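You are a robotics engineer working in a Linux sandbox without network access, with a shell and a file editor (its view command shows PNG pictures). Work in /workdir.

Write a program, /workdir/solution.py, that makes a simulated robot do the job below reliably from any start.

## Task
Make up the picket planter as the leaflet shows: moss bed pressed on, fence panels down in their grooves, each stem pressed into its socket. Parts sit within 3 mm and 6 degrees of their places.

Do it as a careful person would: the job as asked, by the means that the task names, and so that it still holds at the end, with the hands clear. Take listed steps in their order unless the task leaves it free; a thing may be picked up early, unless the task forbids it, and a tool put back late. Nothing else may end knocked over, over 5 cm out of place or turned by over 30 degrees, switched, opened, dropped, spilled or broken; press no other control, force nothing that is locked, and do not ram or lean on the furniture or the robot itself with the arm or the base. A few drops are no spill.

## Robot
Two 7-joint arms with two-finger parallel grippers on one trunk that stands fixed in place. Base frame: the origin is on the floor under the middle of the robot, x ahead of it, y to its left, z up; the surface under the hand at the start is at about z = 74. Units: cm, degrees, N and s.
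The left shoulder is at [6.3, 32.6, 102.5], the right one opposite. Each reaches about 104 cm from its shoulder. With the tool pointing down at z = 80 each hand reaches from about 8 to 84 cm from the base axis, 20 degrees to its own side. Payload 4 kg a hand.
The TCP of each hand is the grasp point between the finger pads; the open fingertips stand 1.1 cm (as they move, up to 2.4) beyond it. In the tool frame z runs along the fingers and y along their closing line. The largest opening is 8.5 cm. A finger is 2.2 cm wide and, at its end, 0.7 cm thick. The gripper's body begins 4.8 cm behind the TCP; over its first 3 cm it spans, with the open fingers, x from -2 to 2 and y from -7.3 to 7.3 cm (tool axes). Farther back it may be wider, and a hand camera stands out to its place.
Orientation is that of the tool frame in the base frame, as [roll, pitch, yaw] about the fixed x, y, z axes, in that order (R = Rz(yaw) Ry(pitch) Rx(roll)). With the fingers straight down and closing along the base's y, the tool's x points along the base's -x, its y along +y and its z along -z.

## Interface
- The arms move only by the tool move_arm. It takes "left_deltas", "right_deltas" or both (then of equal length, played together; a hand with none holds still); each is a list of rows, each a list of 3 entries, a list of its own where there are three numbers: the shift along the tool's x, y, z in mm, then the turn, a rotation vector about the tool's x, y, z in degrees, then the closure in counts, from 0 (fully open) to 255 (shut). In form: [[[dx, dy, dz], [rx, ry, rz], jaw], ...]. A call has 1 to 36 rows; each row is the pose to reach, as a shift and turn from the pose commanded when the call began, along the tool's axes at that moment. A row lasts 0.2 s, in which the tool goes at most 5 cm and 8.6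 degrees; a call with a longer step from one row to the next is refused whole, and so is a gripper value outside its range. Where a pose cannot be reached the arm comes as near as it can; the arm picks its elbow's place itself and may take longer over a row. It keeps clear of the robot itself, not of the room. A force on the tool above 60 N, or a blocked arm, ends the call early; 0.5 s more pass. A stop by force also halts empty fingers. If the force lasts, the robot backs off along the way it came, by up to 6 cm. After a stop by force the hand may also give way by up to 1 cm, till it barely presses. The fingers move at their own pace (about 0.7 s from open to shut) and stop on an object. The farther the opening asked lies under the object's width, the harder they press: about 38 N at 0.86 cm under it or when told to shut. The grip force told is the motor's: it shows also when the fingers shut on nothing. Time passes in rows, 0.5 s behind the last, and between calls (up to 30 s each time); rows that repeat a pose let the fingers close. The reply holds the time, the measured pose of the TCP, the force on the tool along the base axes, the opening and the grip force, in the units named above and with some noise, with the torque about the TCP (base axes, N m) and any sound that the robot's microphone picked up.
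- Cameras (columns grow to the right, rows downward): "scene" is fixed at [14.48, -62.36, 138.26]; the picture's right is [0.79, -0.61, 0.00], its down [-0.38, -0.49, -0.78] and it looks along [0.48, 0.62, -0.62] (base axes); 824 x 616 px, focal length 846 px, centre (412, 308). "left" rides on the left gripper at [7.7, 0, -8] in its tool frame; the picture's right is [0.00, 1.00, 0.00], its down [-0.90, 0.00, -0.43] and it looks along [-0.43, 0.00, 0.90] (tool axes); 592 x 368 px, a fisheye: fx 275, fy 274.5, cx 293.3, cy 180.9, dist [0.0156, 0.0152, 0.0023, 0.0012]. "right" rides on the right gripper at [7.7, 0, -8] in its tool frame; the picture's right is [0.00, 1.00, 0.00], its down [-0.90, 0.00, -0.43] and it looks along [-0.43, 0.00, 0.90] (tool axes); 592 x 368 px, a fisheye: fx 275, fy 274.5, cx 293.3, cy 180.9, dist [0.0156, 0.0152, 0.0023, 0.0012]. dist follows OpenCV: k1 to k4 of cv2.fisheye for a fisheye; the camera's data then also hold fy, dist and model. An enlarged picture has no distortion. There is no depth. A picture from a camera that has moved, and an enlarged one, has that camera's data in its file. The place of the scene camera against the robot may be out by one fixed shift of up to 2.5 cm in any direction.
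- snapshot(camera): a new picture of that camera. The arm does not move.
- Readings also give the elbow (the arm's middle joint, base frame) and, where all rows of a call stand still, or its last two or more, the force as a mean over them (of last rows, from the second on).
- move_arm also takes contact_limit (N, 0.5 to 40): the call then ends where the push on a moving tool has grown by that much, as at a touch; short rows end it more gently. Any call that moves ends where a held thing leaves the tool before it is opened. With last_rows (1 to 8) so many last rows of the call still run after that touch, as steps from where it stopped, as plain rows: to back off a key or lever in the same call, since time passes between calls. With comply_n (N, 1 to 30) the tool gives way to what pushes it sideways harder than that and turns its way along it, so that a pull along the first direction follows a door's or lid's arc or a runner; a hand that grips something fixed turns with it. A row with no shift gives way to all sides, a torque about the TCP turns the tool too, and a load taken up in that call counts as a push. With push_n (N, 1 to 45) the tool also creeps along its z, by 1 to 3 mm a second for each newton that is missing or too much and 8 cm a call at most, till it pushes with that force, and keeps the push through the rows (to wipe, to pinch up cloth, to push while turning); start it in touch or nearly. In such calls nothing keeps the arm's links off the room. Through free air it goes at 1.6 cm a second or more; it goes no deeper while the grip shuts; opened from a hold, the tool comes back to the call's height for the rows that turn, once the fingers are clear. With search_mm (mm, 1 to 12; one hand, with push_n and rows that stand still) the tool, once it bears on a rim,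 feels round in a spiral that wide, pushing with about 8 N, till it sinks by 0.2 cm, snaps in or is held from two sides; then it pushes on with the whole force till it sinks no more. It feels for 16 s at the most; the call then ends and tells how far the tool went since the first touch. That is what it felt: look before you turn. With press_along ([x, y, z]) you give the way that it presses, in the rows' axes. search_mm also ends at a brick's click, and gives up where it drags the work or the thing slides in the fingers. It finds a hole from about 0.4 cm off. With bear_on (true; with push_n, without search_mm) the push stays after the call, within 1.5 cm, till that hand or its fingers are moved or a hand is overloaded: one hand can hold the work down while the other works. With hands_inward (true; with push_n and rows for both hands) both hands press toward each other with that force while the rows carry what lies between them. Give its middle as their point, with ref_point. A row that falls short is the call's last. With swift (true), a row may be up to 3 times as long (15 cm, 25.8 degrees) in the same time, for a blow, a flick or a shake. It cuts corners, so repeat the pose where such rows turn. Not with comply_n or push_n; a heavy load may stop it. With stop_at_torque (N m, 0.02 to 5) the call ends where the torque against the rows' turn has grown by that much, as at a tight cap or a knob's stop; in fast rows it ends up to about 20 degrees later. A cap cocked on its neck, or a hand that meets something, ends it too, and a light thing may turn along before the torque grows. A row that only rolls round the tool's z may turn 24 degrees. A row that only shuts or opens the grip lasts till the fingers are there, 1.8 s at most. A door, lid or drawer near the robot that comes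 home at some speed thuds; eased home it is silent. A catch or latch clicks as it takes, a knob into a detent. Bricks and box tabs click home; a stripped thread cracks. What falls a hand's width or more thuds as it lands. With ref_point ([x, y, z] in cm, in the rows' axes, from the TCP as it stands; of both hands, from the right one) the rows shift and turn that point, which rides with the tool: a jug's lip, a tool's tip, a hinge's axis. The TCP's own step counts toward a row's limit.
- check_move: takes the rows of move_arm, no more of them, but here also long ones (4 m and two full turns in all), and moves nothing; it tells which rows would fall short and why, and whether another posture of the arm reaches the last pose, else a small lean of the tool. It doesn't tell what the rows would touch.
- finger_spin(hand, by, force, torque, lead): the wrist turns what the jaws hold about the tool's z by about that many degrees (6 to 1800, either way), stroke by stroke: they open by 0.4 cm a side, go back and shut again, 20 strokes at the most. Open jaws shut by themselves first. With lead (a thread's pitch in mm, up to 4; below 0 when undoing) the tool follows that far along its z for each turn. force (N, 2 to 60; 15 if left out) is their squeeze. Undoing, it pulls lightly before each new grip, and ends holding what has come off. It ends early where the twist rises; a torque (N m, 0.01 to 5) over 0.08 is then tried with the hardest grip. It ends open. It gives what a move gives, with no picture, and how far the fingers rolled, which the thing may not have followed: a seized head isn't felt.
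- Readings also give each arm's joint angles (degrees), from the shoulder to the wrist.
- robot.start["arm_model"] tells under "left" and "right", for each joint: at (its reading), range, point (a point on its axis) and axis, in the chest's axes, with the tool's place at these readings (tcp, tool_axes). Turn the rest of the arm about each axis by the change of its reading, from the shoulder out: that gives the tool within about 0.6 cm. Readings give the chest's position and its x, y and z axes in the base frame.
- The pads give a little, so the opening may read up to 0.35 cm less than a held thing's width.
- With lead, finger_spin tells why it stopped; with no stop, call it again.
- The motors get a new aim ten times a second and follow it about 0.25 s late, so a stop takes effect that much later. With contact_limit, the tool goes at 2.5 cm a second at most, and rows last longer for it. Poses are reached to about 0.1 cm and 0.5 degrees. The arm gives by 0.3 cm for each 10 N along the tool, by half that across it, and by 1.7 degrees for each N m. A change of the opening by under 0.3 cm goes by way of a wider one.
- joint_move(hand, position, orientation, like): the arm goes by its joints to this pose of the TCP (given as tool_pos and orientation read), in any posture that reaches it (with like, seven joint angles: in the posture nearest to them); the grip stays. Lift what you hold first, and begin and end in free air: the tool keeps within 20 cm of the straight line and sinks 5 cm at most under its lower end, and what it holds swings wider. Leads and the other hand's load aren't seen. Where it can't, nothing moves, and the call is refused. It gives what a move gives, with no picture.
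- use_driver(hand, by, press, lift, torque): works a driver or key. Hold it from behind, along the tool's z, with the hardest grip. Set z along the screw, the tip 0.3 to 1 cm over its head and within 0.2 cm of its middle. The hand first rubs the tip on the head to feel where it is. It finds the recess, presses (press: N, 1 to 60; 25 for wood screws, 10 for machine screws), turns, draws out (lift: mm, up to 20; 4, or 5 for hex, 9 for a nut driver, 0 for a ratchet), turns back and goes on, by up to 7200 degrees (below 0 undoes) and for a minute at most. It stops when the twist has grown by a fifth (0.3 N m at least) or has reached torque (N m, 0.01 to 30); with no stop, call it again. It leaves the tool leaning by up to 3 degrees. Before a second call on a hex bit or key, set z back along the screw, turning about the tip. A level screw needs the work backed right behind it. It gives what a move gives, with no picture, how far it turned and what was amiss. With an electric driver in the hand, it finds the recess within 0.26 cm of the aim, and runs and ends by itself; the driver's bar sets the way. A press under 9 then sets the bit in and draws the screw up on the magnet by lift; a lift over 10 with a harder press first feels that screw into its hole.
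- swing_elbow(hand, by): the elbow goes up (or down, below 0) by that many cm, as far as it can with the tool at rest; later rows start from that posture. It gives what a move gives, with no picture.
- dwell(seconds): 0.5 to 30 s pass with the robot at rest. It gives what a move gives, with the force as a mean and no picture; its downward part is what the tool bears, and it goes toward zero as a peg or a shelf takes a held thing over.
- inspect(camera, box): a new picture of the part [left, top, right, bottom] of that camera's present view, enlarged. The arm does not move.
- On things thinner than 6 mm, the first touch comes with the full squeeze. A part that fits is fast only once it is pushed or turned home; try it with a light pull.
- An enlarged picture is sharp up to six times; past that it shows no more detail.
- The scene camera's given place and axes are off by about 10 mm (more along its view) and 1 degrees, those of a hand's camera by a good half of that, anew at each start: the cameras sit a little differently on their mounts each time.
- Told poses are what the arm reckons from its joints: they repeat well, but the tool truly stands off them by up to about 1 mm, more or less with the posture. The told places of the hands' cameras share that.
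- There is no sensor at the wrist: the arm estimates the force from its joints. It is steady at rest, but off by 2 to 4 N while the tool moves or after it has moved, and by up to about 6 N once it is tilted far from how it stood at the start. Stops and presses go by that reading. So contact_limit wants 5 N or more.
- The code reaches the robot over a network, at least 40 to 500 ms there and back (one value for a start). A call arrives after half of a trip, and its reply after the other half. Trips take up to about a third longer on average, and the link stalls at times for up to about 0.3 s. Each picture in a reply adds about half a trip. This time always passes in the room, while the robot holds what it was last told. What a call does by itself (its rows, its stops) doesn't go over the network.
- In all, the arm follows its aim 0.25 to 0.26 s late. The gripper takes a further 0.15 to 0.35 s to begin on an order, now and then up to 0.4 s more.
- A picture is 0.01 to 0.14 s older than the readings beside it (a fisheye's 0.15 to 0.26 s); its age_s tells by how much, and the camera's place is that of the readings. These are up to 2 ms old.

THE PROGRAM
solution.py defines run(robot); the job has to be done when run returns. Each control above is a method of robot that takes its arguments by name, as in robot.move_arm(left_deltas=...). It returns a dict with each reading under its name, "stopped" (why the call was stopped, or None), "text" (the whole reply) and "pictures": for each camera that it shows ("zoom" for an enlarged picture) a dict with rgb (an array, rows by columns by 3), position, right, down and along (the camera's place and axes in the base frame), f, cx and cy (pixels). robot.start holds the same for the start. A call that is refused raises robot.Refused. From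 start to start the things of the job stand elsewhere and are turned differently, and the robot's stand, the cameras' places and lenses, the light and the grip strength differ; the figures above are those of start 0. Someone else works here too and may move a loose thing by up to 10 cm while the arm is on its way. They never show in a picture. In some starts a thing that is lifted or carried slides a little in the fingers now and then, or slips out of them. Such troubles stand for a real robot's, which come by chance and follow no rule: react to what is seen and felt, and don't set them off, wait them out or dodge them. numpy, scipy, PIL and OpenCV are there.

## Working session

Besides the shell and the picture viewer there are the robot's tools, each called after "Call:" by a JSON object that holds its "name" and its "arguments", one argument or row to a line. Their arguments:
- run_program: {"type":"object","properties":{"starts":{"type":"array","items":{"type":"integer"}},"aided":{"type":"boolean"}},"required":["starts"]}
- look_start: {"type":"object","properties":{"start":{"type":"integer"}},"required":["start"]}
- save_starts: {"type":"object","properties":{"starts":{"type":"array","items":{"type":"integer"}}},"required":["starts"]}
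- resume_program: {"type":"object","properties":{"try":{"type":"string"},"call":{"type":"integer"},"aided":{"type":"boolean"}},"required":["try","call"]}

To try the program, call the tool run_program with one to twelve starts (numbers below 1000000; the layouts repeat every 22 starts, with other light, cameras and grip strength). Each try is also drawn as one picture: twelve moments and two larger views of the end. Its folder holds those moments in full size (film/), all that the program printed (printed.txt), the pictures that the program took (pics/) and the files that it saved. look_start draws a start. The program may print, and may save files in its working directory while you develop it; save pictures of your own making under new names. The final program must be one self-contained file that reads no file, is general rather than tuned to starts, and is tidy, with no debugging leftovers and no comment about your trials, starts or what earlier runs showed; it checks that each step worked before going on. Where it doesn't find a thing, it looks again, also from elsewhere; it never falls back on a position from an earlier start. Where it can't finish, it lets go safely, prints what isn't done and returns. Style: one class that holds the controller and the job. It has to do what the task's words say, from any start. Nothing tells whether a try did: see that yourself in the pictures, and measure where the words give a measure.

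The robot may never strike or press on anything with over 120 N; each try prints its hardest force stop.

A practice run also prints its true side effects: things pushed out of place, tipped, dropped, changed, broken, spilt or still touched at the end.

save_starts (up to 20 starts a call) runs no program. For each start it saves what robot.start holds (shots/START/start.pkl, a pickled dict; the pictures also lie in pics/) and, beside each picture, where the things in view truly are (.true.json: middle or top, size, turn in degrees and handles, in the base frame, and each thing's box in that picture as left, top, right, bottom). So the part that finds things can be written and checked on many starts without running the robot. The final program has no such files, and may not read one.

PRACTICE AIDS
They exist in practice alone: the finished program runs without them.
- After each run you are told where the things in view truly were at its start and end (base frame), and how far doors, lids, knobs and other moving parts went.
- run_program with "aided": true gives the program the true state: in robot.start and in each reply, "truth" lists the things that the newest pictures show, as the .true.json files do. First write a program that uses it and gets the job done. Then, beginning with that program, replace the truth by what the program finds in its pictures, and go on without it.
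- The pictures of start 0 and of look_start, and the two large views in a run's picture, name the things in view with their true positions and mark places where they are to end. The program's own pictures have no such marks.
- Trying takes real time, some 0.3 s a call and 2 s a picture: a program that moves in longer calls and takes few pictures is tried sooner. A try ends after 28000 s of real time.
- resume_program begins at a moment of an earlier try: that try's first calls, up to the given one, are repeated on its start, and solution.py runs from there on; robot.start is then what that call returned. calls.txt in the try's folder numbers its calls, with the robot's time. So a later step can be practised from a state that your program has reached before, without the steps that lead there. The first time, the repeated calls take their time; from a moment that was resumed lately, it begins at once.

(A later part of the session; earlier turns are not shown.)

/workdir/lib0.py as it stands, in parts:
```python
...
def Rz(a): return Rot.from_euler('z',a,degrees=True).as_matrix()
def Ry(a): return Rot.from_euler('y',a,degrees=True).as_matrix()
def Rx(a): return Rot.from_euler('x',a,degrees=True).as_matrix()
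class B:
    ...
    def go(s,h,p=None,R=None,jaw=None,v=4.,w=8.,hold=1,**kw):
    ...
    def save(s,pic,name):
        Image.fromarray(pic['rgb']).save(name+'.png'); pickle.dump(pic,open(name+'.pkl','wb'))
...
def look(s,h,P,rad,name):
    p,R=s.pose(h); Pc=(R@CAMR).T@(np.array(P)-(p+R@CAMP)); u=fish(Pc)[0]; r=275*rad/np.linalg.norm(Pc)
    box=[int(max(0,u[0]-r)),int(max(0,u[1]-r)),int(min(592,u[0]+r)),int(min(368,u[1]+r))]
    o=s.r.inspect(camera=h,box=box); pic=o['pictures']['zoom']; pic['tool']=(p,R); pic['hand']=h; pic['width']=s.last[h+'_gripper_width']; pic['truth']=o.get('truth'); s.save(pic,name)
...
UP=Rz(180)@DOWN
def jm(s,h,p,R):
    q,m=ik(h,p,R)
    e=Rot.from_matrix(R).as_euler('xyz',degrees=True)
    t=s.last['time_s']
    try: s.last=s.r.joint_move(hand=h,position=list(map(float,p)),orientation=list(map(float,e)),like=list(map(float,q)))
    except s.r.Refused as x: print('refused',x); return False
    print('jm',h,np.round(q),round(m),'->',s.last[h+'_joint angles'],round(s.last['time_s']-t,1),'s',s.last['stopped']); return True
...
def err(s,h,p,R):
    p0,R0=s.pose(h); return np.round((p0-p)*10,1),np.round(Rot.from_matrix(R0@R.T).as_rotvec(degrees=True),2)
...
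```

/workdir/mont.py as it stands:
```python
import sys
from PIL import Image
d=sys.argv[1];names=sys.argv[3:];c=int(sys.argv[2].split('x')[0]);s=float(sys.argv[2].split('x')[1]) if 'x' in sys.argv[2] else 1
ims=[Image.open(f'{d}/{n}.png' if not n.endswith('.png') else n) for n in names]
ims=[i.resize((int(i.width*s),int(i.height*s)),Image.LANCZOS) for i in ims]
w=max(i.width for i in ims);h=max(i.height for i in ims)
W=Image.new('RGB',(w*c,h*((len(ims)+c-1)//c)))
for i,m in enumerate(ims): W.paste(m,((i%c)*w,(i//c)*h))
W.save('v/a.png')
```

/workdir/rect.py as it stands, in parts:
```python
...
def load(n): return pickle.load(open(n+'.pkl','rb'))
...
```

View /workdir/v/a.png

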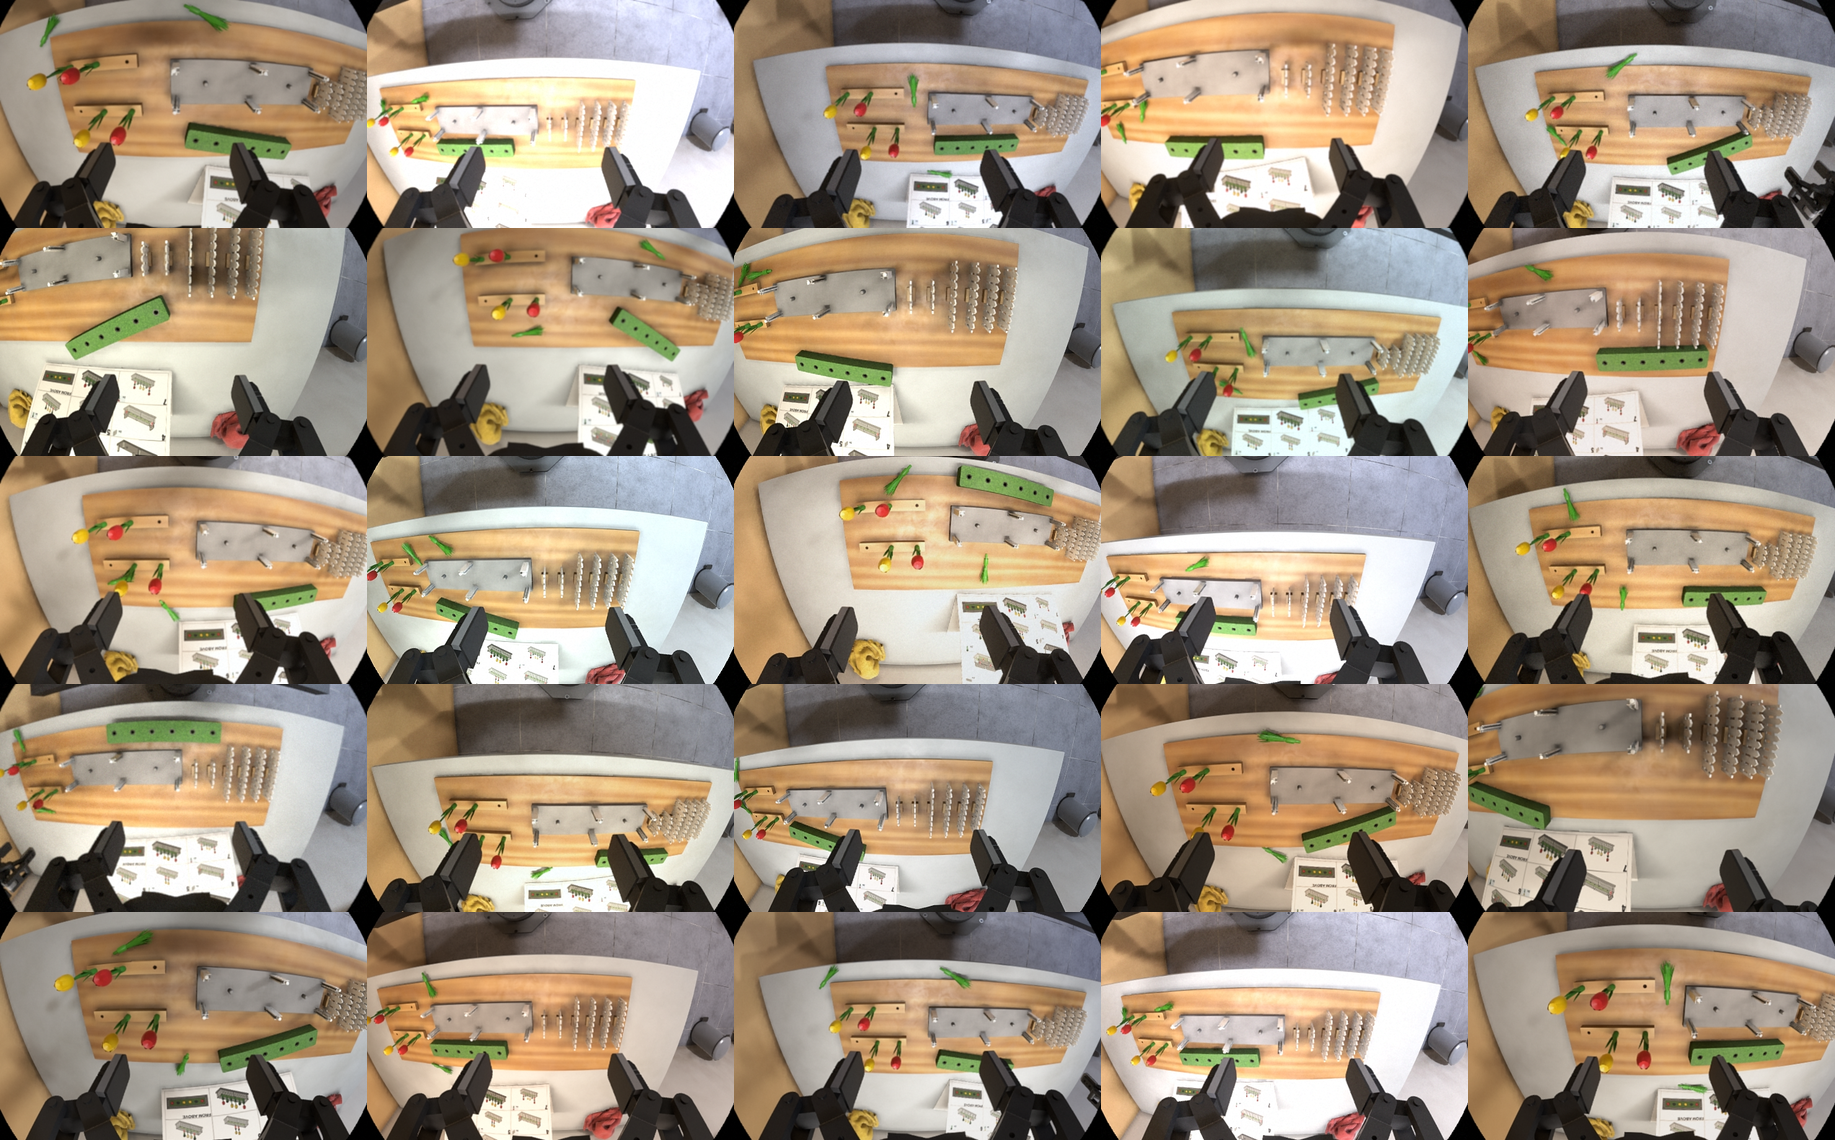

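```bash
cd /workdir; cat > ex4.py <<'E'
def run(robot):
    b=B(robot)
    base=[t for t in robot.start['truth']['things'] if t['name']=='planter base'][0] if isinstance(robot.start['truth'],dict) else [t for t in robot.start['truth'] if t['name']=='planter base'][0]
    C=np.array(base['centre'][:2]+[76.4]); np.save('C.npy',C)
    b.jm('right',[35,-50,112],UP)
    b.jm('left',[35,50,112],UP)
    for h,sd in (('left',1),('right',-1)):
        P=C+[-2,6*sd,21]
        b.jm(h,P,UP)
        b.go(h,P,UP,jaw=255,hold=4); b.look(h,P+[0,0,-1],2.5,f'{h}_shut')
        b.go(h,P,UP,jaw=0,hold=6); b.look(h,P+[0,0,0],6,f'{h}_open')
        for k,(dp,R) in enumerate([(0,Rz(-90)@UP),(0,UP),(0,Rz(90)@UP),(np.array([-5,0,0]),Ry(-25)@UP),(np.array([0,10*sd,-2]),Rx(-25*sd)@UP),(np.array([0,-6*sd,-8]),UP),(np.array([0,6*sd,-8]),UP),(np.array([8,0,-3]),Ry(20)@UP)]):
            b.go(h,P+dp,R,hold=2); print(h,k,b.err(h,P+dp,R)); b.look(h,C+[0,3*sd,0],17,f'{h}_{k}')
        if h=='left' and C[0]==52 and C[1]==0:
            b.jm(h,P,UP); print('jm',b.err(h,P,UP)); cmd=P.copy()
            for d in [(0,0,0),(0,0,0),(0,0,-3),(0,0,0),(.05,0,0),(.05,0,0),(.05,0,0),(.05,0,0),(-.05,0,0),(-.05,0,0),(-.05,0,0),(-.05,0,0),(0,.05,0),(0,.05,0),(0,-.05,0),(0,-.05,0),(0,0,-1),(0,0,-1),(0,0,2),(0,2,0),(0,-2,0),(2,0,0),(-2,0,0)]:
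                cmd+=d; dd=UP.T@np.array(d)*10
                b.last=robot.move_arm(left_deltas=[[list(map(float,dd*k/4)),[0,0,0],0] for k in (1,2,3,4,4)]); print(d,b.err(h,cmd,UP))
        b.jm(h,[35,50*sd,112],UP)
E
cat lib0.py ex4.py > solution.py
```

```text
(no output)
```

Call:
{"name": "run_program", "arguments": {
  "starts": [0,2,13],
  "aided": true
}}

```text
start 0: the program ran to its end; ended at 138 s after 70 calls; force stops 0; side effects: none; picture: runs/006_start0/film.png
truly, at the start (base frame, cm): long fence panel middle [53.0, 40.5, 78.1], turned 0.0 degrees; long fence panel middle [53.0, 36.3, 78.1], turned 0.0 degrees; long fence panel middle [53.0, 32.1, 78.1], turned 0.0 degrees; long fence panel middle [53.0, 27.9, 78.1], turned 0.0 degrees; short fence panel middle [53.0, 23.7, 78.1], turned 0.0 degrees; short fence panel middle [53.0, 19.5, 78.1], turned 0.0 degrees; moss bed middle [62.6, -5.8, 76.9], turned -89.0 degrees; red tulip middle [58.0, -24.5, 81.7], turned -90.0 degrees; grass tuft middle [73.2, -20.3, 75.7], turned 143.0 degrees; yellow tulip middle [58.0, -31.0, 82.3], turned -90.0 degrees; yellow tulip middle [47.5, -37.5, 82.3], turned -90.0 degrees; grass tuft middle [41.3, -15.5, 76.0], turned 121.0 degrees; red tulip middle [47.5, -31.0, 81.7], turned -90.0 degrees; planter base middle [52.0, 0.0, 79.0], turned -90.0 degrees; planter kit board middle [56.0, 0.0, 75.4], turned -90.0 degrees
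truly, at the end (base frame, cm): long fence panel middle [53.0, 40.5, 78.1], turned 0.0 degrees; long fence panel middle [53.0, 36.3, 78.1], turned 0.0 degrees; long fence panel middle [53.0, 32.1, 78.1], turned 0.0 degrees; long fence panel middle [53.0, 27.9, 78.1], turned 0.0 degrees; short fence panel middle [53.0, 23.7, 78.1], turned 0.0 degrees; short fence panel middle [53.0, 19.5, 78.1], turned 0.0 degrees; moss bed middle [62.6, -5.8, 76.9], turned -89.0 degrees; red tulip middle [58.0, -24.5, 81.7], turned -90.0 degrees; grass tuft middle [73.2, -20.3, 75.7], turned 143.0 degrees; yellow tulip middle [58.0, -31.0, 82.3], turned -90.0 degrees; yellow tulip middle [47.5, -37.5, 82.3], turned -90.0 degrees; grass tuft middle [41.3, -15.5, 76.0], turned 121.0 degrees; red tulip middle [47.5, -31.0, 81.7], turned -90.0 degrees
.  77.  14.  73. -43.] 40 -> [18.3, 33.3, -22.6, 76.8, 12.7, 72.4, -41.2] 3.3 s None
jm (array([-0.1,  0. ,  0.5]), array([-0.1,  0.1, -0.1]))
(0, 0, 0) (array([-0.1, -0.1,  0.2]), array([ 0. ,  0.1, -0.1]))
(0, 0, 0) (array([-0.1, -0.1,  0.2]), array([ 0. ,  0.1, -0.1]))
(0, 0, -3) (array([-0.4,  0.1,  0.1]), array([ 0. ,  0.1, -0.1]))
(0, 0, 0) (array([-0.3,  0. ,  0.3]), array([ 0. ,  0.1, -0.1]))
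(0.05, 0, 0) (array([ 0. , -0.5,  0.4]), array([ 0. ,  0.1, -0.1]))
(0.05, 0, 0) (array([0. , 0.3, 0.2]), array([ 0. ,  0.1, -0.1]))
(0.05, 0, 0) (array([-0.5,  0.3,  0.2]), array([ 0. ,  0.1, -0.1]))
(0.05, 0, 0) (array([-0.4, -0.2,  0.2]), array([ 0. ,  0.1, -0.1]))
(-0.05, 0, 0) (array([ 0.1, -0.2,  0.2]), array([ 0. ,  0.1, -0.1]))
(-0.05, 0, 0) (array([0.1, 0.4, 0.3]), array([ 0. ,  0.1, -0.1]))
(-0.05, 0, 0) (array([0.6, 0.4, 0.3]), array([ 0. ,  0.1, -0.1]))
(-0.05, 0, 0) (array([-0.4,  0. ,  0.4]), array([ 0. ,  0.1, -0.1]))
(0, 0.05, 0) (array([-0.4, -0.5,  0.4]), array([ 0. ,  0.1, -0.1]))
(0, 0.05, 0) (array([ 0.1, -0.3,  0.3]), array([ 0. ,  0.1, -0.1]))
(0, -0.05, 0) (array([0.1, 0.2, 0.4]), array([ 0. ,  0.1, -0.1]))
(0, -0.05, 0) (array([-0.6,  0.1,  0.4]), array([ 0. ,  0.1, -0.1]))
(0, 0, -1) (array([-0.3,  0.2,  0. ]), array([ 0. ,  0.1, -0.1]))
(0, 0, -1) (array([ 0.1, -0.1, -0.3]), array([ 0. ,  0.1, -0.1]))
(0, 0, 2) (array([-0.4,  0.1,  0.1]), array([-0.1,  0.1, -0.1]))
(0, 2, 0) (array([-0.1,  0.2,  0. ]), array([-0.1,  0.1, -0.1]))
(0, -2, 0) (array([-0.5,  0. ,  0.1]), array([ 0. ,  0.1, -0.1]))
(2, 0, 0) (array([-0.5,  0.2, -0.1]), array([ 0. ,  0.1, -0.1]))
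(-2, 0, 0) (array([-0.2, -0.3, -0.3]), array([-0.1,  0.1, -0.1]))
jm left [-97.  10. -78.  90.  10.  88.  18.] 29 -> [-90.4, 11.4, -72.1, 88.3, 10.9, 88.2, 18.3] 5.5 s None
jm right [ 17.  33. -25.  77.  14.  73. -43.] 40 -> [17.9, 33.5, -23.6, 76.8, 13.6, 72.4, -42.3] 5.6 s None
right 0 (array([ 0.6, -0.2,  0.4]), array([0.5, 0.2, 0.2]))
right 1 (array([-0.2, -0.6,  0.3]), array([-0.3,  0. , -0.3]))
right 2 (array([ 0.2,  0.5, -0.8]), array([ 0.1, -0.4, -0. ]))
right 3 (array([ 0.1, -0.1,  1. ]), array([-0. ,  0.1,  0.2]))
right 4 (array([-0.4,  0.2, -0.2]), array([ 0. ,  0.2, -0.1]))
right 5 (array([-0.4, -0.2, -0.1]), array([-0.2, -0.1,  0.1]))
right 6 (array([ 0.4, -0.6,  0.1]), array([ 0.3,  0.2, -0. ]))
right 7 (array([-0.1,  0.5, -0.3]), array([-0.28, -0.3 , -0.1 ]))
jm right [-97.  10. -78.  90.  10.  88.  18.] 29 -> [-90.5, 11.2, -71.8, 88.4, 10.6, 88.0, 18.4] 6.0 s None

start 2: the program ran to its end; ended at 103 s after 46 calls; force stops 0; side effects: none; picture: runs/006_start2/film.png
truly, at the start (base frame, cm): long fence panel middle [58.0, 40.5, 78.1], turned 0.0 degrees; long fence panel middle [58.0, 36.3, 78.1], turned 0.0 degrees; long fence panel middle [58.0, 32.1, 78.1], turned 0.0 degrees; long fence panel middle [58.0, 27.9, 78.1], turned 0.0 degrees; short fence panel middle [58.0, 23.7, 78.1], turned 0.0 degrees; short fence panel middle [58.0, 19.5, 78.1], turned 0.0 degrees; moss bed middle [66.9, -5.3, 76.9], turned 93.0 degrees; red tulip middle [63.0, -24.5, 81.7], turned -90.0 degrees; grass tuft middle [49.8, -21.9, 76.3], turned -169.0 degrees; yellow tulip middle [63.0, -31.0, 82.3], turned -90.0 degrees; yellow tulip middle [52.5, -37.5, 82.3], turned -90.0 degrees; grass tuft middle [52.3, -44.0, 76.0], turned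 -130.0 degrees; red tulip middle [52.5, -31.0, 81.7], turned -90.0 degrees; planter base middle [57.0, 0.0, 79.0], turned -90.0 degrees; planter kit board middle [61.0, 0.0, 75.4], turned -90.0 degrees
truly, at the end (base frame, cm): long fence panel middle [58.0, 40.5, 78.1], turned 0.0 degrees; long fence panel middle [58.0, 36.3, 78.1], turned 0.0 degrees; long fence panel middle [58.0, 32.1, 78.1], turned 0.0 degrees; long fence panel middle [58.0, 27.9, 78.1], turned 0.0 degrees; short fence panel middle [58.0, 23.7, 78.1], turned 0.0 degrees; short fence panel middle [58.0, 19.5, 78.1], turned 0.0 degrees; moss bed middle [66.9, -5.3, 76.9], turned 93.0 degrees; red tulip middle [63.0, -24.5, 81.7], turned -90.0 degrees; grass tuft middle [49.8, -21.9, 76.3], turned -169.0 degrees; yellow tulip middle [63.0, -31.0, 82.3], turned -90.0 degrees; yellow tulip middle [52.5, -37.5, 82.3], turned -90.0 degrees; grass tuft middle [52.3, -44.0, 76.0], turned -130.0 degrees; red tulip middle [52.5, -31.0, 81.7], turned -90.0 degrees
jm right [-97.  10. -78.  90.  10.  88.  18.] 29 -> [-89.7, 11.1, -70.8, 88.3, 10.5, 88.1, 18.8] 7.3 s None
jm left [-97.  10. -78.  90.  10.  88.  18.] 29 -> [-90.6, 11.5, -72.0, 88.3, 10.6, 88.0, 18.9] 7.6 s None
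jm left [ 18.  39. -22.  67.  14.  77. -38.] 40 -> [16.7, 39.6, -23.9, 65.9, 15.1, 77.6, -39.0] 5.7 s None
left 0 (array([-0.1,  0.2,  0. ]), array([ 0. ,  0. , -0.2]))
left 1 (array([-0.1, -0.6, -0.1]), array([-0.1, -0. ,  0.1]))
left 2 (array([0.2, 0.1, 0.2]), array([-0.2, -0.1, -0.3]))
left 3 (array([-0.3,  0.1,  0.5]), array([0.09, 0.3 , 0.04]))
left 4 (array([-0.3,  0.3, -0.5]), array([ 0.2, -0.2,  0.2]))
left 5 (array([-0.3, -0.3,  1. ]), array([-0.1,  0.1, -0.2]))
left 6 (array([0.2, 0.1, 0.2]), array([-0. ,  0.1,  0.2]))
left 7 (array([-10.3,   6.8,  -6.3]), array([-0.29, -2.4 , -0.  ]))
jm left [-97.  10. -78.  90.  10.  88.  18.] 29 -> [-91.2, 11.2, -72.5, 88.5, 10.6, 87.8, 18.8] 6.5 s None
jm right [ 18.  39. -22.  67.  14.  77. -38.] 40 -> [17.1, 39.5, -23.1, 66.1, 14.7, 77.2, -38.6] 5.7 s None
right 0 (array([-0.4, -0.1,  0.7]), array([ 0.1, -0.3,  0.2]))
right 1 (array([-0.2,  0. , -0.5]), array([-0. ,  0. , -0.2]))
right 2 (array([ 0.5,  0. , -0.1]), array([0.1, 0.2, 0.2]))
right 3 (array([-0.7,  0.1,  0.3]), array([-0.09, -0.3 , -0.14]))
right 4 (array([ 0.7,  0.6, -0.7]), array([ 0.1,  0.3, -0. ]))
right 5 (array([-0.4, -0.4, -0.1]), array([ 0.1, -0.2, -0.2]))
right 6 (array([ 0.4, -0.5,  0.4]), array([-0. ,  0.2,  0.4]))
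right 7 (array([-11.5,  -7.6,  -7.4]), array([ 0.09, -2.8 , -0.13]))
jm right [-97.  10. -78.  90.  10.  88.  18.] 29 -> [-90.8, 11.5, -72.6, 88.4, 11.1, 88.0, 18.2] 6.4 s None

start 13: the program ran to its end; ended at 102 s after 46 calls; force stops 0; side effects: none; picture: runs/006_start13/film.png
truly, at the start (base frame, cm): long fence panel middle [43.0, 30.5, 78.1], turned 0.0 degrees; long fence panel middle [43.0, 26.3, 78.1], turned 0.0 degrees; long fence panel middle [43.0, 22.1, 78.1], turned 0.0 degrees; long fence panel middle [43.0, 17.9, 78.1], turned 0.0 degrees; short fence panel middle [43.0, 13.7, 78.1], turned 0.0 degrees; short fence panel middle [43.0, 9.5, 78.1], turned 0.0 degrees; moss bed middle [31.1, -11.0, 76.9], turned -94.0 degrees; red tulip middle [48.0, -34.5, 81.7], turned -90.0 degrees; grass tuft middle [31.4, -39.0, 76.1], turned 50.0 degrees; yellow tulip middle [48.0, -41.0, 82.3], turned -90.0 degrees; yellow tulip middle [37.5, -47.5, 82.3], turned -90.0 degrees; grass tuft middle [55.1, -14.7, 76.3], turned 93.0 degrees; red tulip middle [37.5, -41.0, 81.7], turned -90.0 degrees; planter base middle [42.0, -10.0, 79.0], turned -90.0 degrees; planter kit board middle [46.0, -10.0, 75.4], turned -90.0 degrees; planter leaflet middle [75.1, -1.7, 87.3], turned -94.0 degrees
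truly, at the end (base frame, cm): long fence panel middle [43.0, 30.5, 78.1], turned 0.0 degrees; long fence panel middle [43.0, 26.3, 78.1], turned 0.0 degrees; long fence panel middle [43.0, 22.1, 78.1], turned 0.0 degrees; long fence panel middle [43.0, 17.9, 78.1], turned 0.0 degrees; short fence panel middle [43.0, 13.7, 78.1], turned 0.0 degrees; short fence panel middle [43.0, 9.5, 78.1], turned 0.0 degrees; moss bed middle [31.1, -11.0, 76.9], turned -94.0 degrees; red tulip middle [48.0, -34.5, 81.7], turned -90.0 degrees; grass tuft middle [31.4, -39.0, 76.1], turned 50.0 degrees; yellow tulip middle [48.0, -41.0, 82.3], turned -90.0 degrees; yellow tulip middle [37.5, -47.5, 82.3], turned -90.0 degrees; grass tuft middle [55.1, -14.7, 76.3], turned 93.0 degrees; red tulip middle [37.5, -41.0, 81.7], turned -90.0 degrees
jm right [-97.  10. -78.  90.  10.  88.  18.] 29 -> [-90.3, 11.5, -72.1, 88.3, 11.1, 88.2, 18.3] 9.9 s None
jm left [-97.  10. -78.  90.  10.  88.  18.] 29 -> [-90.2, 11.1, -71.2, 88.3, 10.5, 88.1, 19.0] 7.1 s None
jm left [ 32.  31. -26.  81.  14.  71. -59.] 40 -> [32.4, 31.9, -25.0, 79.9, 13.6, 71.2, -58.2] 6.3 s None
left 0 (array([0. , 0. , 0.2]), array([-0.1, -0. ,  0.1]))
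left 1 (array([0.2, 0.5, 0.4]), array([-0. ,  0.1,  0.1]))
left 2 (array([ 0. , -0.2, -0.1]), array([-0. , -0.1, -0.2]))
left 3 (array([ 0. ,  0.1, -0.4]), array([ 0.18, -0.  , -0.02]))
left 4 (array([ 0. , -0.2,  0.1]), array([ 0.1, -0.1, -0.2]))
left 5 (array([ 0.3, -0.1,  0.4]), array([-0.2,  0.2,  0.3]))
left 6 (array([ 0.5,  0.3, -0.1]), array([-0.2,  0.1, -0.2]))
left 7 (array([ 0.1, -0.6, -0.3]), array([ 0. , -0.1,  0.1]))
jm left [-97.  10. -78.  90.  10.  88.  18.] 29 -> [-90.9, 11.3, -72.4, 88.4, 10.8, 88.0, 18.7] 6.6 s None
jm right [ -7.  18. -44. 104.  14.  63. -41.] 40 -> [-6.9, 19.5, -43.6, 103.0, 14.6, 63.2, -41.7] 4.6 s None
right 0 (array([0. , 0. , 0.1]), array([0.1, 0. , 0.3]))
right 1 (array([-0.3,  0.2, -0.1]), array([-0. ,  0. , -0.4]))
right 2 (array([0.1, 0.3, 0.2]), array([ 0.2, -0.3,  0.2]))
right 3 (array([ 0.4, -0.1, -0.2]), array([-0.36, -0.  ,  0.13]))
right 4 (array([-0.5, -0.4, -0.3]), array([ 0.2,  0.3, -0.2]))
right 5 (array([-0.5,  0.2, -0.1]), array([ 0.1, -0.1, -0.1]))
right 6 (array([ 0.6, -0.1,  0.5]), array([-0.1, -0.2,  0.4]))
right 7 (array([ 0.1,  0. , -0.5]), array([-0.19,  0.2 , -0.23]))
jm right [-97.  10. -78.  90.  10.  88.  18.] 29 -> [-90.3, 11.7, -72.0, 88.1, 10.9, 88.4, 18.3] 5.7 s None
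```

```bash
cd /workdir; python3 mont.py runs 4x0.7 006_start0/left_shut 006_start0/left_open 006_start0/left_0 006_start0/left_1 006_start2/left_shut 006_start2/left_open 006_start2/left_3 006_start2/left_5 006_start13/right_shut 006_start13/right_open 006_start13/right_4 006_start13/right_2
```

```text
(no output)
```

View /workdir/v/a.png

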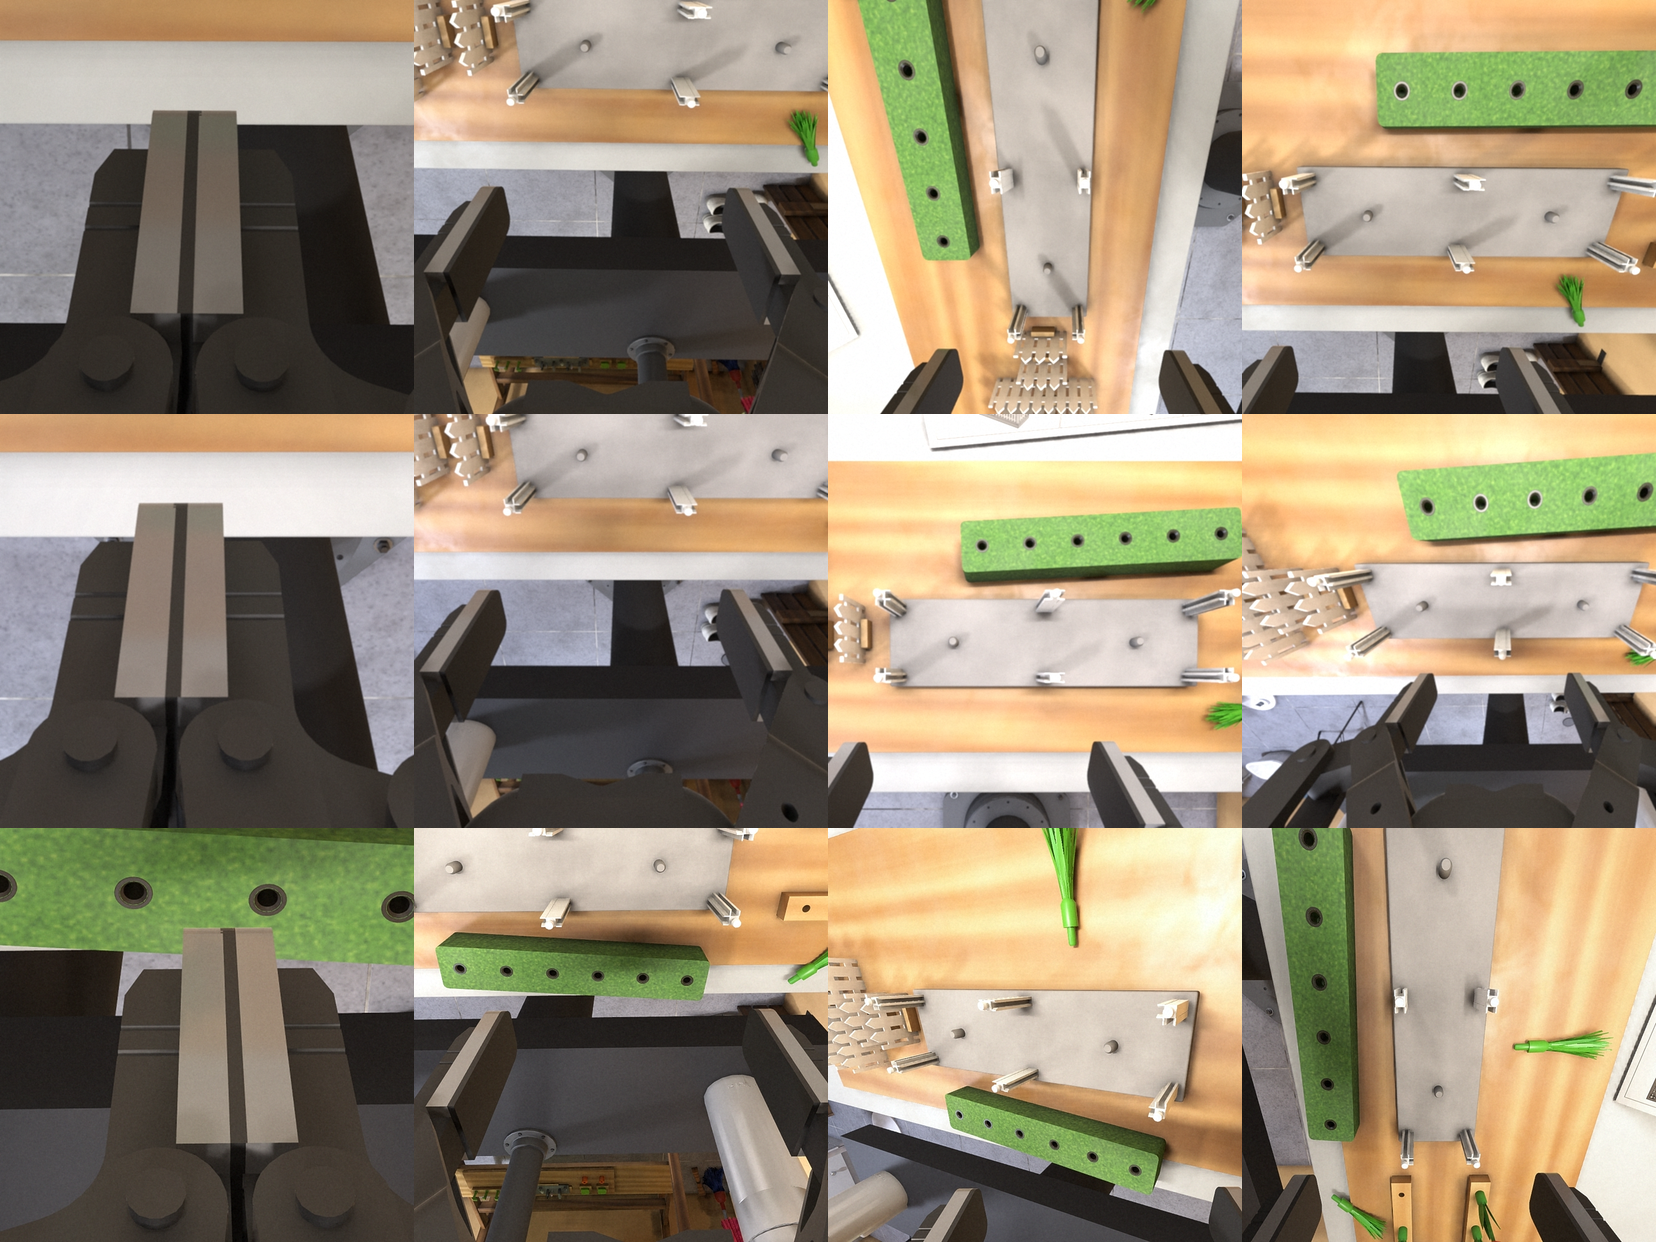

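```bash
cd /workdir; mkdir -p src; cat > src/vis.py <<'E'
# ---------------------------------------------------------------- geometry

X, Y, Z = np.eye(3)


def unit(v):
    return v / (np.linalg.norm(v, axis=-1, keepdims=True) + 1e-12)


def turn(vector):
    """Rotation matrix of a rotation vector in degrees."""
    return Rotation.from_rotvec(vector, degrees=True).as_matrix()


def turn_of(matrix):
    return Rotation.from_matrix(matrix).as_rotvec(degrees=True)


def frame(place=(0, 0, 0), axes=np.eye(3)):
    pose = np.eye(4)
    pose[:3, :3], pose[:3, 3] = axes, place
    return pose


def nudge(six):
    """Pose of a shift (cm) and a rotation vector (degrees)."""
    return frame(six[:3], turn(six[3:]))


def carry(pose, points):
    return np.asarray(points, float) @ pose[:3, :3].T + pose[:3, 3]


def box(x, y, z):
    return np.array(list(product(x, y, z)), float)


def ring(radius, z, centre=(0, 0), sides=20):
    a = np.arange(sides) * 2 * np.pi / sides
    return np.c_[centre[0] + radius * np.cos(a), centre[1] + radius * np.sin(a), np.full(sides, z)]


def lathe(profile, centre=(0, 0)):
    return np.vstack([ring(radius, z, centre) for radius, z in profile])


def shape(solids, step, marks=(), creases=False):
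    """Edge samples of a body made of convex solids and of outlines drawn on its faces."""
    edges, planes = [], []
    for owner, points in enumerate(solids):
        hull = ConvexHull(points)
        normals = hull.equations[:, :3]
        planes.append(np.unique(hull.equations.round(5), axis=0))
        for i, k in product(range(len(normals)), range(3)):
            j = hull.neighbors[i, k]
            bend = normals[i] @ normals[j]
            if j > i and bend < 0.9999:
                a, b = points[np.delete(hull.simplices[i], k)]
                edges.append((a, b, normals[i], normals[j], owner, creases and bend < 0.5))
    for outline, normal in marks:
        for a, b in zip(outline, np.roll(outline, 1, axis=0)):
            out = 0.01 * unit(np.cross(normal, b - a))
            edges.append((a, b, normal + out, normal + out, -1, True))
    rows = []
    for a, b, n1, n2, owner, drawn in edges:
        count = max(1, int(round(np.linalg.norm(b - a) / step)))
        for t in (np.arange(count) + 0.5) / count:
            rows.append((a + t * (b - a), unit(b - a), n1, n2, owner, drawn))
    names = ("points", "tangent", "n1", "n2", "owner", "drawn")
    return dict(zip(names, map(np.array, zip(*rows))), planes=planes, solids=solids)


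def hidden(points, eye, planes, margin, owner=None):
    """Which points have one of the convex solids, grown by margin, between them and the eye."""
    result = np.zeros(len(points), bool)
    for index, faces in enumerate(planes):
        depth = points @ faces[:, :3].T + faces[:, 3] - margin
        rate = (eye - points) @ faces[:, :3].T
        at = -depth / np.where(abs(rate) < 1e-9, 1e-9, rate)
        enter = np.where(rate < 0, at, 0).max(1).clip(0)
        leave = np.where(rate >= 0, at, 1).min(1).clip(None, 1)
        result |= (enter < leave) & (True if owner is None else owner != index)
    return result


# ---------------------------------------------------------------- pictures

def pixels(view, points):
    """Pixel places of points given in the camera's frame."""
    x, y, z = np.moveaxis(points, -1, 0)
    if view["dist"] is None:
        scale = 1 / np.maximum(z, 1e-3)
    else:
        radius = np.hypot(x, y) + 1e-9
        angle = np.arctan2(radius, z)
        scale = angle * np.polyval(np.r_[view["dist"][::-1], 1], angle ** 2) / radius
    return np.stack([view["f"] * x * scale + view["cx"], view["fy"] * y * scale + view["cy"]], -1)


def sample(image, uv):
    uv = uv.astype(np.float32)
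    return cv2.remap(image, uv[..., 0], uv[..., 1], cv2.INTER_LINEAR, borderMode=cv2.BORDER_REPLICATE)


def in_picture(view, uv, border=2):
    size = np.array(view["rgb"].shape[1::-1])
    return ((uv > border) & (uv < size - 1 - border)).all(-1)


def as_view(picture, **more):
    axes = Rotation.from_matrix(np.c_[picture["right"], picture["down"], picture["along"]]).as_matrix()
    return dict(rgb=picture["rgb"].astype(np.float32), told=frame(picture["position"], axes),
                f=picture["f"], fy=picture.get("fy", picture["f"]), cx=picture["cx"], cy=picture["cy"],
                dist=picture.get("dist"), **more)


def match_edges(view, body, pose, reach, cue, covers=()):
    """Pair a body's visible edges with edges in the picture, up to reach (cm) away.

    pose is the body's in the camera's frame. cue turns colours into a value that is high on the
    body; without it any change of colour counts. covers are (pose, body) that may hide it.
    """
    eye = np.linalg.inv(pose)[:3, 3]
    sight = unit(eye - body["points"])
    a, b = (body["n1"] * sight).sum(1), (body["n2"] * sight).sum(1)
    pick = np.flatnonzero((a * b < 0) | (body["drawn"] & (a > 0.2) & (b > 0.2)))
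    pick = pick[~hidden(body["points"][pick], eye, body["planes"], 0.02, body["owner"][pick])
                | (body["owner"][pick] < 0)]
    for place, cover in covers:
        inverse = np.linalg.inv(place)
        points = carry(inverse @ pose, body["points"][pick])
        pick = pick[~hidden(points, inverse[:3, 3], cover["planes"], 0.05)]
    points = body["points"][pick]
    uv = pixels(view, carry(pose, points))
    along = pixels(view, carry(pose, points + 0.01 * body["tangent"][pick])) - uv
    outward = pixels(view, carry(pose, points + 0.01 * (body["n1"] + body["n2"])[pick])) - uv
    per_cm = view["f"] / np.linalg.norm(carry(pose, points), axis=1)
    keep = in_picture(view, uv, 4) & (np.linalg.norm(along, axis=1) > 0.003 * per_cm)
    if keep.sum() < 3:
        return None
    along = unit(along[keep])
    normal = along[:, ::-1] * [1, -1]
    normal *= np.where((normal * outward[keep]).sum(1) < 0, -1, 1)[:, None]
    uv, span = uv[keep], max(3.0, reach * np.median(per_cm[keep]))
    offsets = np.arange(-int(2 * span) - 4, int(2 * span) + 5) / 2
    grid = uv[:, None] + offsets[:, None] * normal[:, None]
    profile = np.mean([sample(view["rgb"], grid + k * along[:, None]) for k in (-1.5, -0.5, 0.5, 1.5)], 0)
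    if cue:
        slope = -ndimage.gaussian_filter1d(cue(profile), 2, axis=1, order=1)
    else:
        slope = np.linalg.norm(ndimage.gaussian_filter1d(profile, 2, axis=1, order=1), axis=2)
    peaks = (slope[:, 1:-1] >= slope[:, :-2]) & (slope[:, 1:-1] > slope[:, 2:]) & (abs(offsets[1:-1]) <= span)
    score = np.where(peaks, slope[:, 1:-1] * np.exp(-(offsets[1:-1] / span) ** 2), 0)
    best, rows = score.argmax(1) + 1, np.arange(len(uv))
    low, top, high = (slope[rows, best + k] for k in (-1, 0, 1))
    found = offsets[best] + 0.25 * (low - high) / np.minimum(low - 2 * top + high, -1e-6)
    weight = np.where(score.max(1) > 0, np.clip(top / 3 - 0.25, 0, 1), 0)
    return dict(points=points[keep], index=pick[keep], normal=normal, weight=weight,
                target=(normal * uv).sum(1) + np.where(weight > 0, found, 0), span=span)


def misfit(view, pairs, pose):
    return (pixels(view, carry(pose, pairs["points"])) * pairs["normal"]).sum(1) - pairs["target"]


def fit(sights, start, spread, reaches):
    """Adjust parameters till the bodies' edges lie on those in the pictures.

    A sight is (view, body, place, cue, covers); place(parameters) is the body's pose in the camera's
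    frame. spread is how far each parameter may be from start. Gives the parameters and, for each
    sight, the share of its edges that agree.
    """
    start, spread = np.asarray(start, float), np.asarray(spread, float)
    now, shares = start.copy(), []
    for reach in reaches:
        found = [match_edges(view, body, place(now), reach, cue, covers) for view, body, place, cue, covers in sights]
        used = [(sight[0], pairs, sight[2]) for sight, pairs in zip(sights, found) if pairs]
        if not used:
            return now, np.zeros(len(sights))

        def errors(values):
            return np.concatenate([misfit(view, pairs, place(values)) for view, pairs, place in used])

        base = errors(now)
        slopes = np.array([(errors(now + 1e-3 * row) - base) / 1e-3 for row in np.diag(spread)]).T
        trust = np.concatenate([pairs["weight"] for _, pairs, _ in used])
        width = np.concatenate([np.full(len(pairs["weight"]), pairs["span"]) for _, pairs, _ in used])
        step = np.zeros(len(now))
        for narrow in (1, 0.5, 0.5, 0.25, 0.25, 0.15, 0.15, 0.15):
            weight = trust / (1 + ((base + slopes @ step) / np.maximum(narrow * width, 0.7)) ** 2) ** 2
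            normal = slopes.T @ (weight[:, None] * slopes) + 4 * np.eye(len(now))
            step = np.linalg.solve(normal, -slopes.T @ (weight * base) - 4 * (now - start) / spread)
        now = now + step * spread
        shares = [np.mean((abs(misfit(sight[0], pairs, sight[2](now))) < max(1.2, 0.3 * pairs["span"]))
                          & (pairs["weight"] > 0.3)) if pairs else 0 for sight, pairs in zip(sights, found)]
    return now, np.array(shares)
E
cat > src/head.py <<'E'
from itertools import product

import cv2
import numpy as np
from scipy import ndimage
from scipy.spatial import ConvexHull
from scipy.spatial.transform import Rotation

E
cat > dev.py <<'E'
import pickle,time,glob,os
exec(open('/workdir/src/head.py').read()); exec(open('/workdir/src/vis.py').read())
from PIL import Image
np.set_printoptions(precision=3,suppress=True,linewidth=170)
inv=np.linalg.inv
def lv(n):
    p=pickle.load(open(n+'.pkl','rb')); return as_view(p,tool=frame(*p['tool']) if 'tool' in p else None,width=p.get('width'))
def draw(view,body,pose,reach=.1,cue=None,covers=(),s=1,im=None):
    if im is None: im=cv2.resize(view['rgb'].clip(0,255).astype(np.uint8),None,fx=s,fy=s,interpolation=cv2.INTER_CUBIC)
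    m=match_edges(view,body,pose,reach,cue,covers)
    if m:
        e=misfit(view,m,pose)
        for u,ee,w in zip(pixels(view,carry(pose,m['points'])),e,m['weight']):
            cv2.circle(im,tuple(int(round(16*((k+.5)*s-.5))) for k in u),12,(0,0,255) if abs(ee)<1.2 and w>.3 else (255,0,0),-1,cv2.LINE_AA,4)
    return im
def out(ims,c=3,n='v/a.png'):
    H=max(i.shape[0] for i in ims);W=max(i.shape[1] for i in ims);o=np.zeros((H*((len(ims)+c-1)//c),W*min(c,len(ims)),3),np.uint8)
    for k,i in enumerate(ims): o[k//c*H:k//c*H+i.shape[0],k%c*W:k%c*W+i.shape[1]]=i
    Image.fromarray(o).save(n)
E
cat > fitbase.py <<'E'
from dev import *
def rbox(x,y,z0,z1,r):
    d=unit(np.array([(np.cos(a)*np.cos(b),np.sin(a)*np.cos(b),np.sin(b)) for a in np.radians([0,45,90]) for b in np.radians([0,30,60])]+[(0,0,1)]))
    return np.vstack([(np.array([x-r,y-r,(z1-z0)/2-r])+r*d)*s+[0,0,(z0+z1)/2] for s in product((1,-1),repeat=3)])
def base(h=1.2,r=.2,top=6.6,posts=True,peg=9.4):
    S=[rbox(4.6,16.2,0,h,r)]
    if posts:
        for x,y in product((-3.6,3.6),(-15.2,0,15.2)):
            S.append(box((x-.42,x+.42),(y-(.85 if y>=0 else .4),y+(.85 if y<=0 else .4)),(h,top)))
            if y: S.append(box((x-np.sign(x)*.85,x),(y-.42,y+.42),(h,top)))
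            S.append(lathe([(.28,top+.35),(.34,top+.55),(.28,top+.85)],(x,y)))
        for y in (-peg,peg): S.append(lathe([(.45,h),(.45,h+1),(.3,h+1.3)],(0,y)))
    return shape(S,.4)
def grey(c): return 300*c[...,2]/(c[...,0]+c[...,2]+10)
if __name__=='__main__':
  B0=base(posts=False);B=base();ims=[]
  for st in (0,2,13):
    C=np.load(f'runs/006_start{st}/C.npy');C[2]=75.2
    for h in ('left','right'):
        V=[lv(f'runs/006_start{st}/{h}_{k}') for k in range(8)]
        pl=lambda v:(lambda x:inv(v['told']@nudge(x[:6]))@frame(C)@nudge(np.r_[x[6:9],0,0,x[9]]))
        t=time.time()
        x,sh=fit([(v,B0,pl(v),grey,[]) for v in V],np.zeros(10),[.5]*3+[.6]*3+[1]*4,[1.2,.8,.4,.2,.1])
        print(st,h,x,sh.round(2),round(time.time()-t,1))
        np.save(f'runs/006_start{st}/{h}_x.npy',x)
        if st==13 and h=='right': ims=[draw(V[k],B,pl(V[k])(x),s=1.5) for k in (4,5)]
  out(ims)
E
python3 fitbase.py
```

```text
0 left [ 0.261 -0.503  0.032  0.087 -0.062 -0.321 -0.07   0.019  0.397  0.018] [0.9  0.88 0.91 0.88 0.86 0.85 0.88 0.55] 0.1
0 right [-0.289 -0.237  0.496 -0.724 -0.565  0.04  -0.009  0.072  0.448  0.168] [0.91 0.85 0.91 0.85 0.83 0.85 0.74 0.62] 0.1
2 left [ 0.476 -0.16   0.057 -0.166 -0.01   0.332 -0.04  -0.095  0.407 -0.263] [0.86 0.88 0.91 0.85 0.85 0.85 0.88 0.66] 0.1
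2 right [-0.011 -0.127 -1.425  0.633 -0.161 -0.279  0.024  0.063  0.475  0.073] [0.9  0.86 0.89 0.84 0.83 0.84 0.81 0.64] 0.1
13 left [-0.097 -0.227 -0.577  0.469  0.014  0.376  0.044  0.037  0.482 -0.077] [0.89 0.71 0.91 0.87 0.86 0.87 0.9  0.5 ] 0.1
13 right [-0.324 -0.228  0.653 -0.182  0.567  0.265  0.032  0.168  0.52   0.198] [0.91 0.86 0.88 0.84 0.85 0.81 0.84 0.47] 0.1
```

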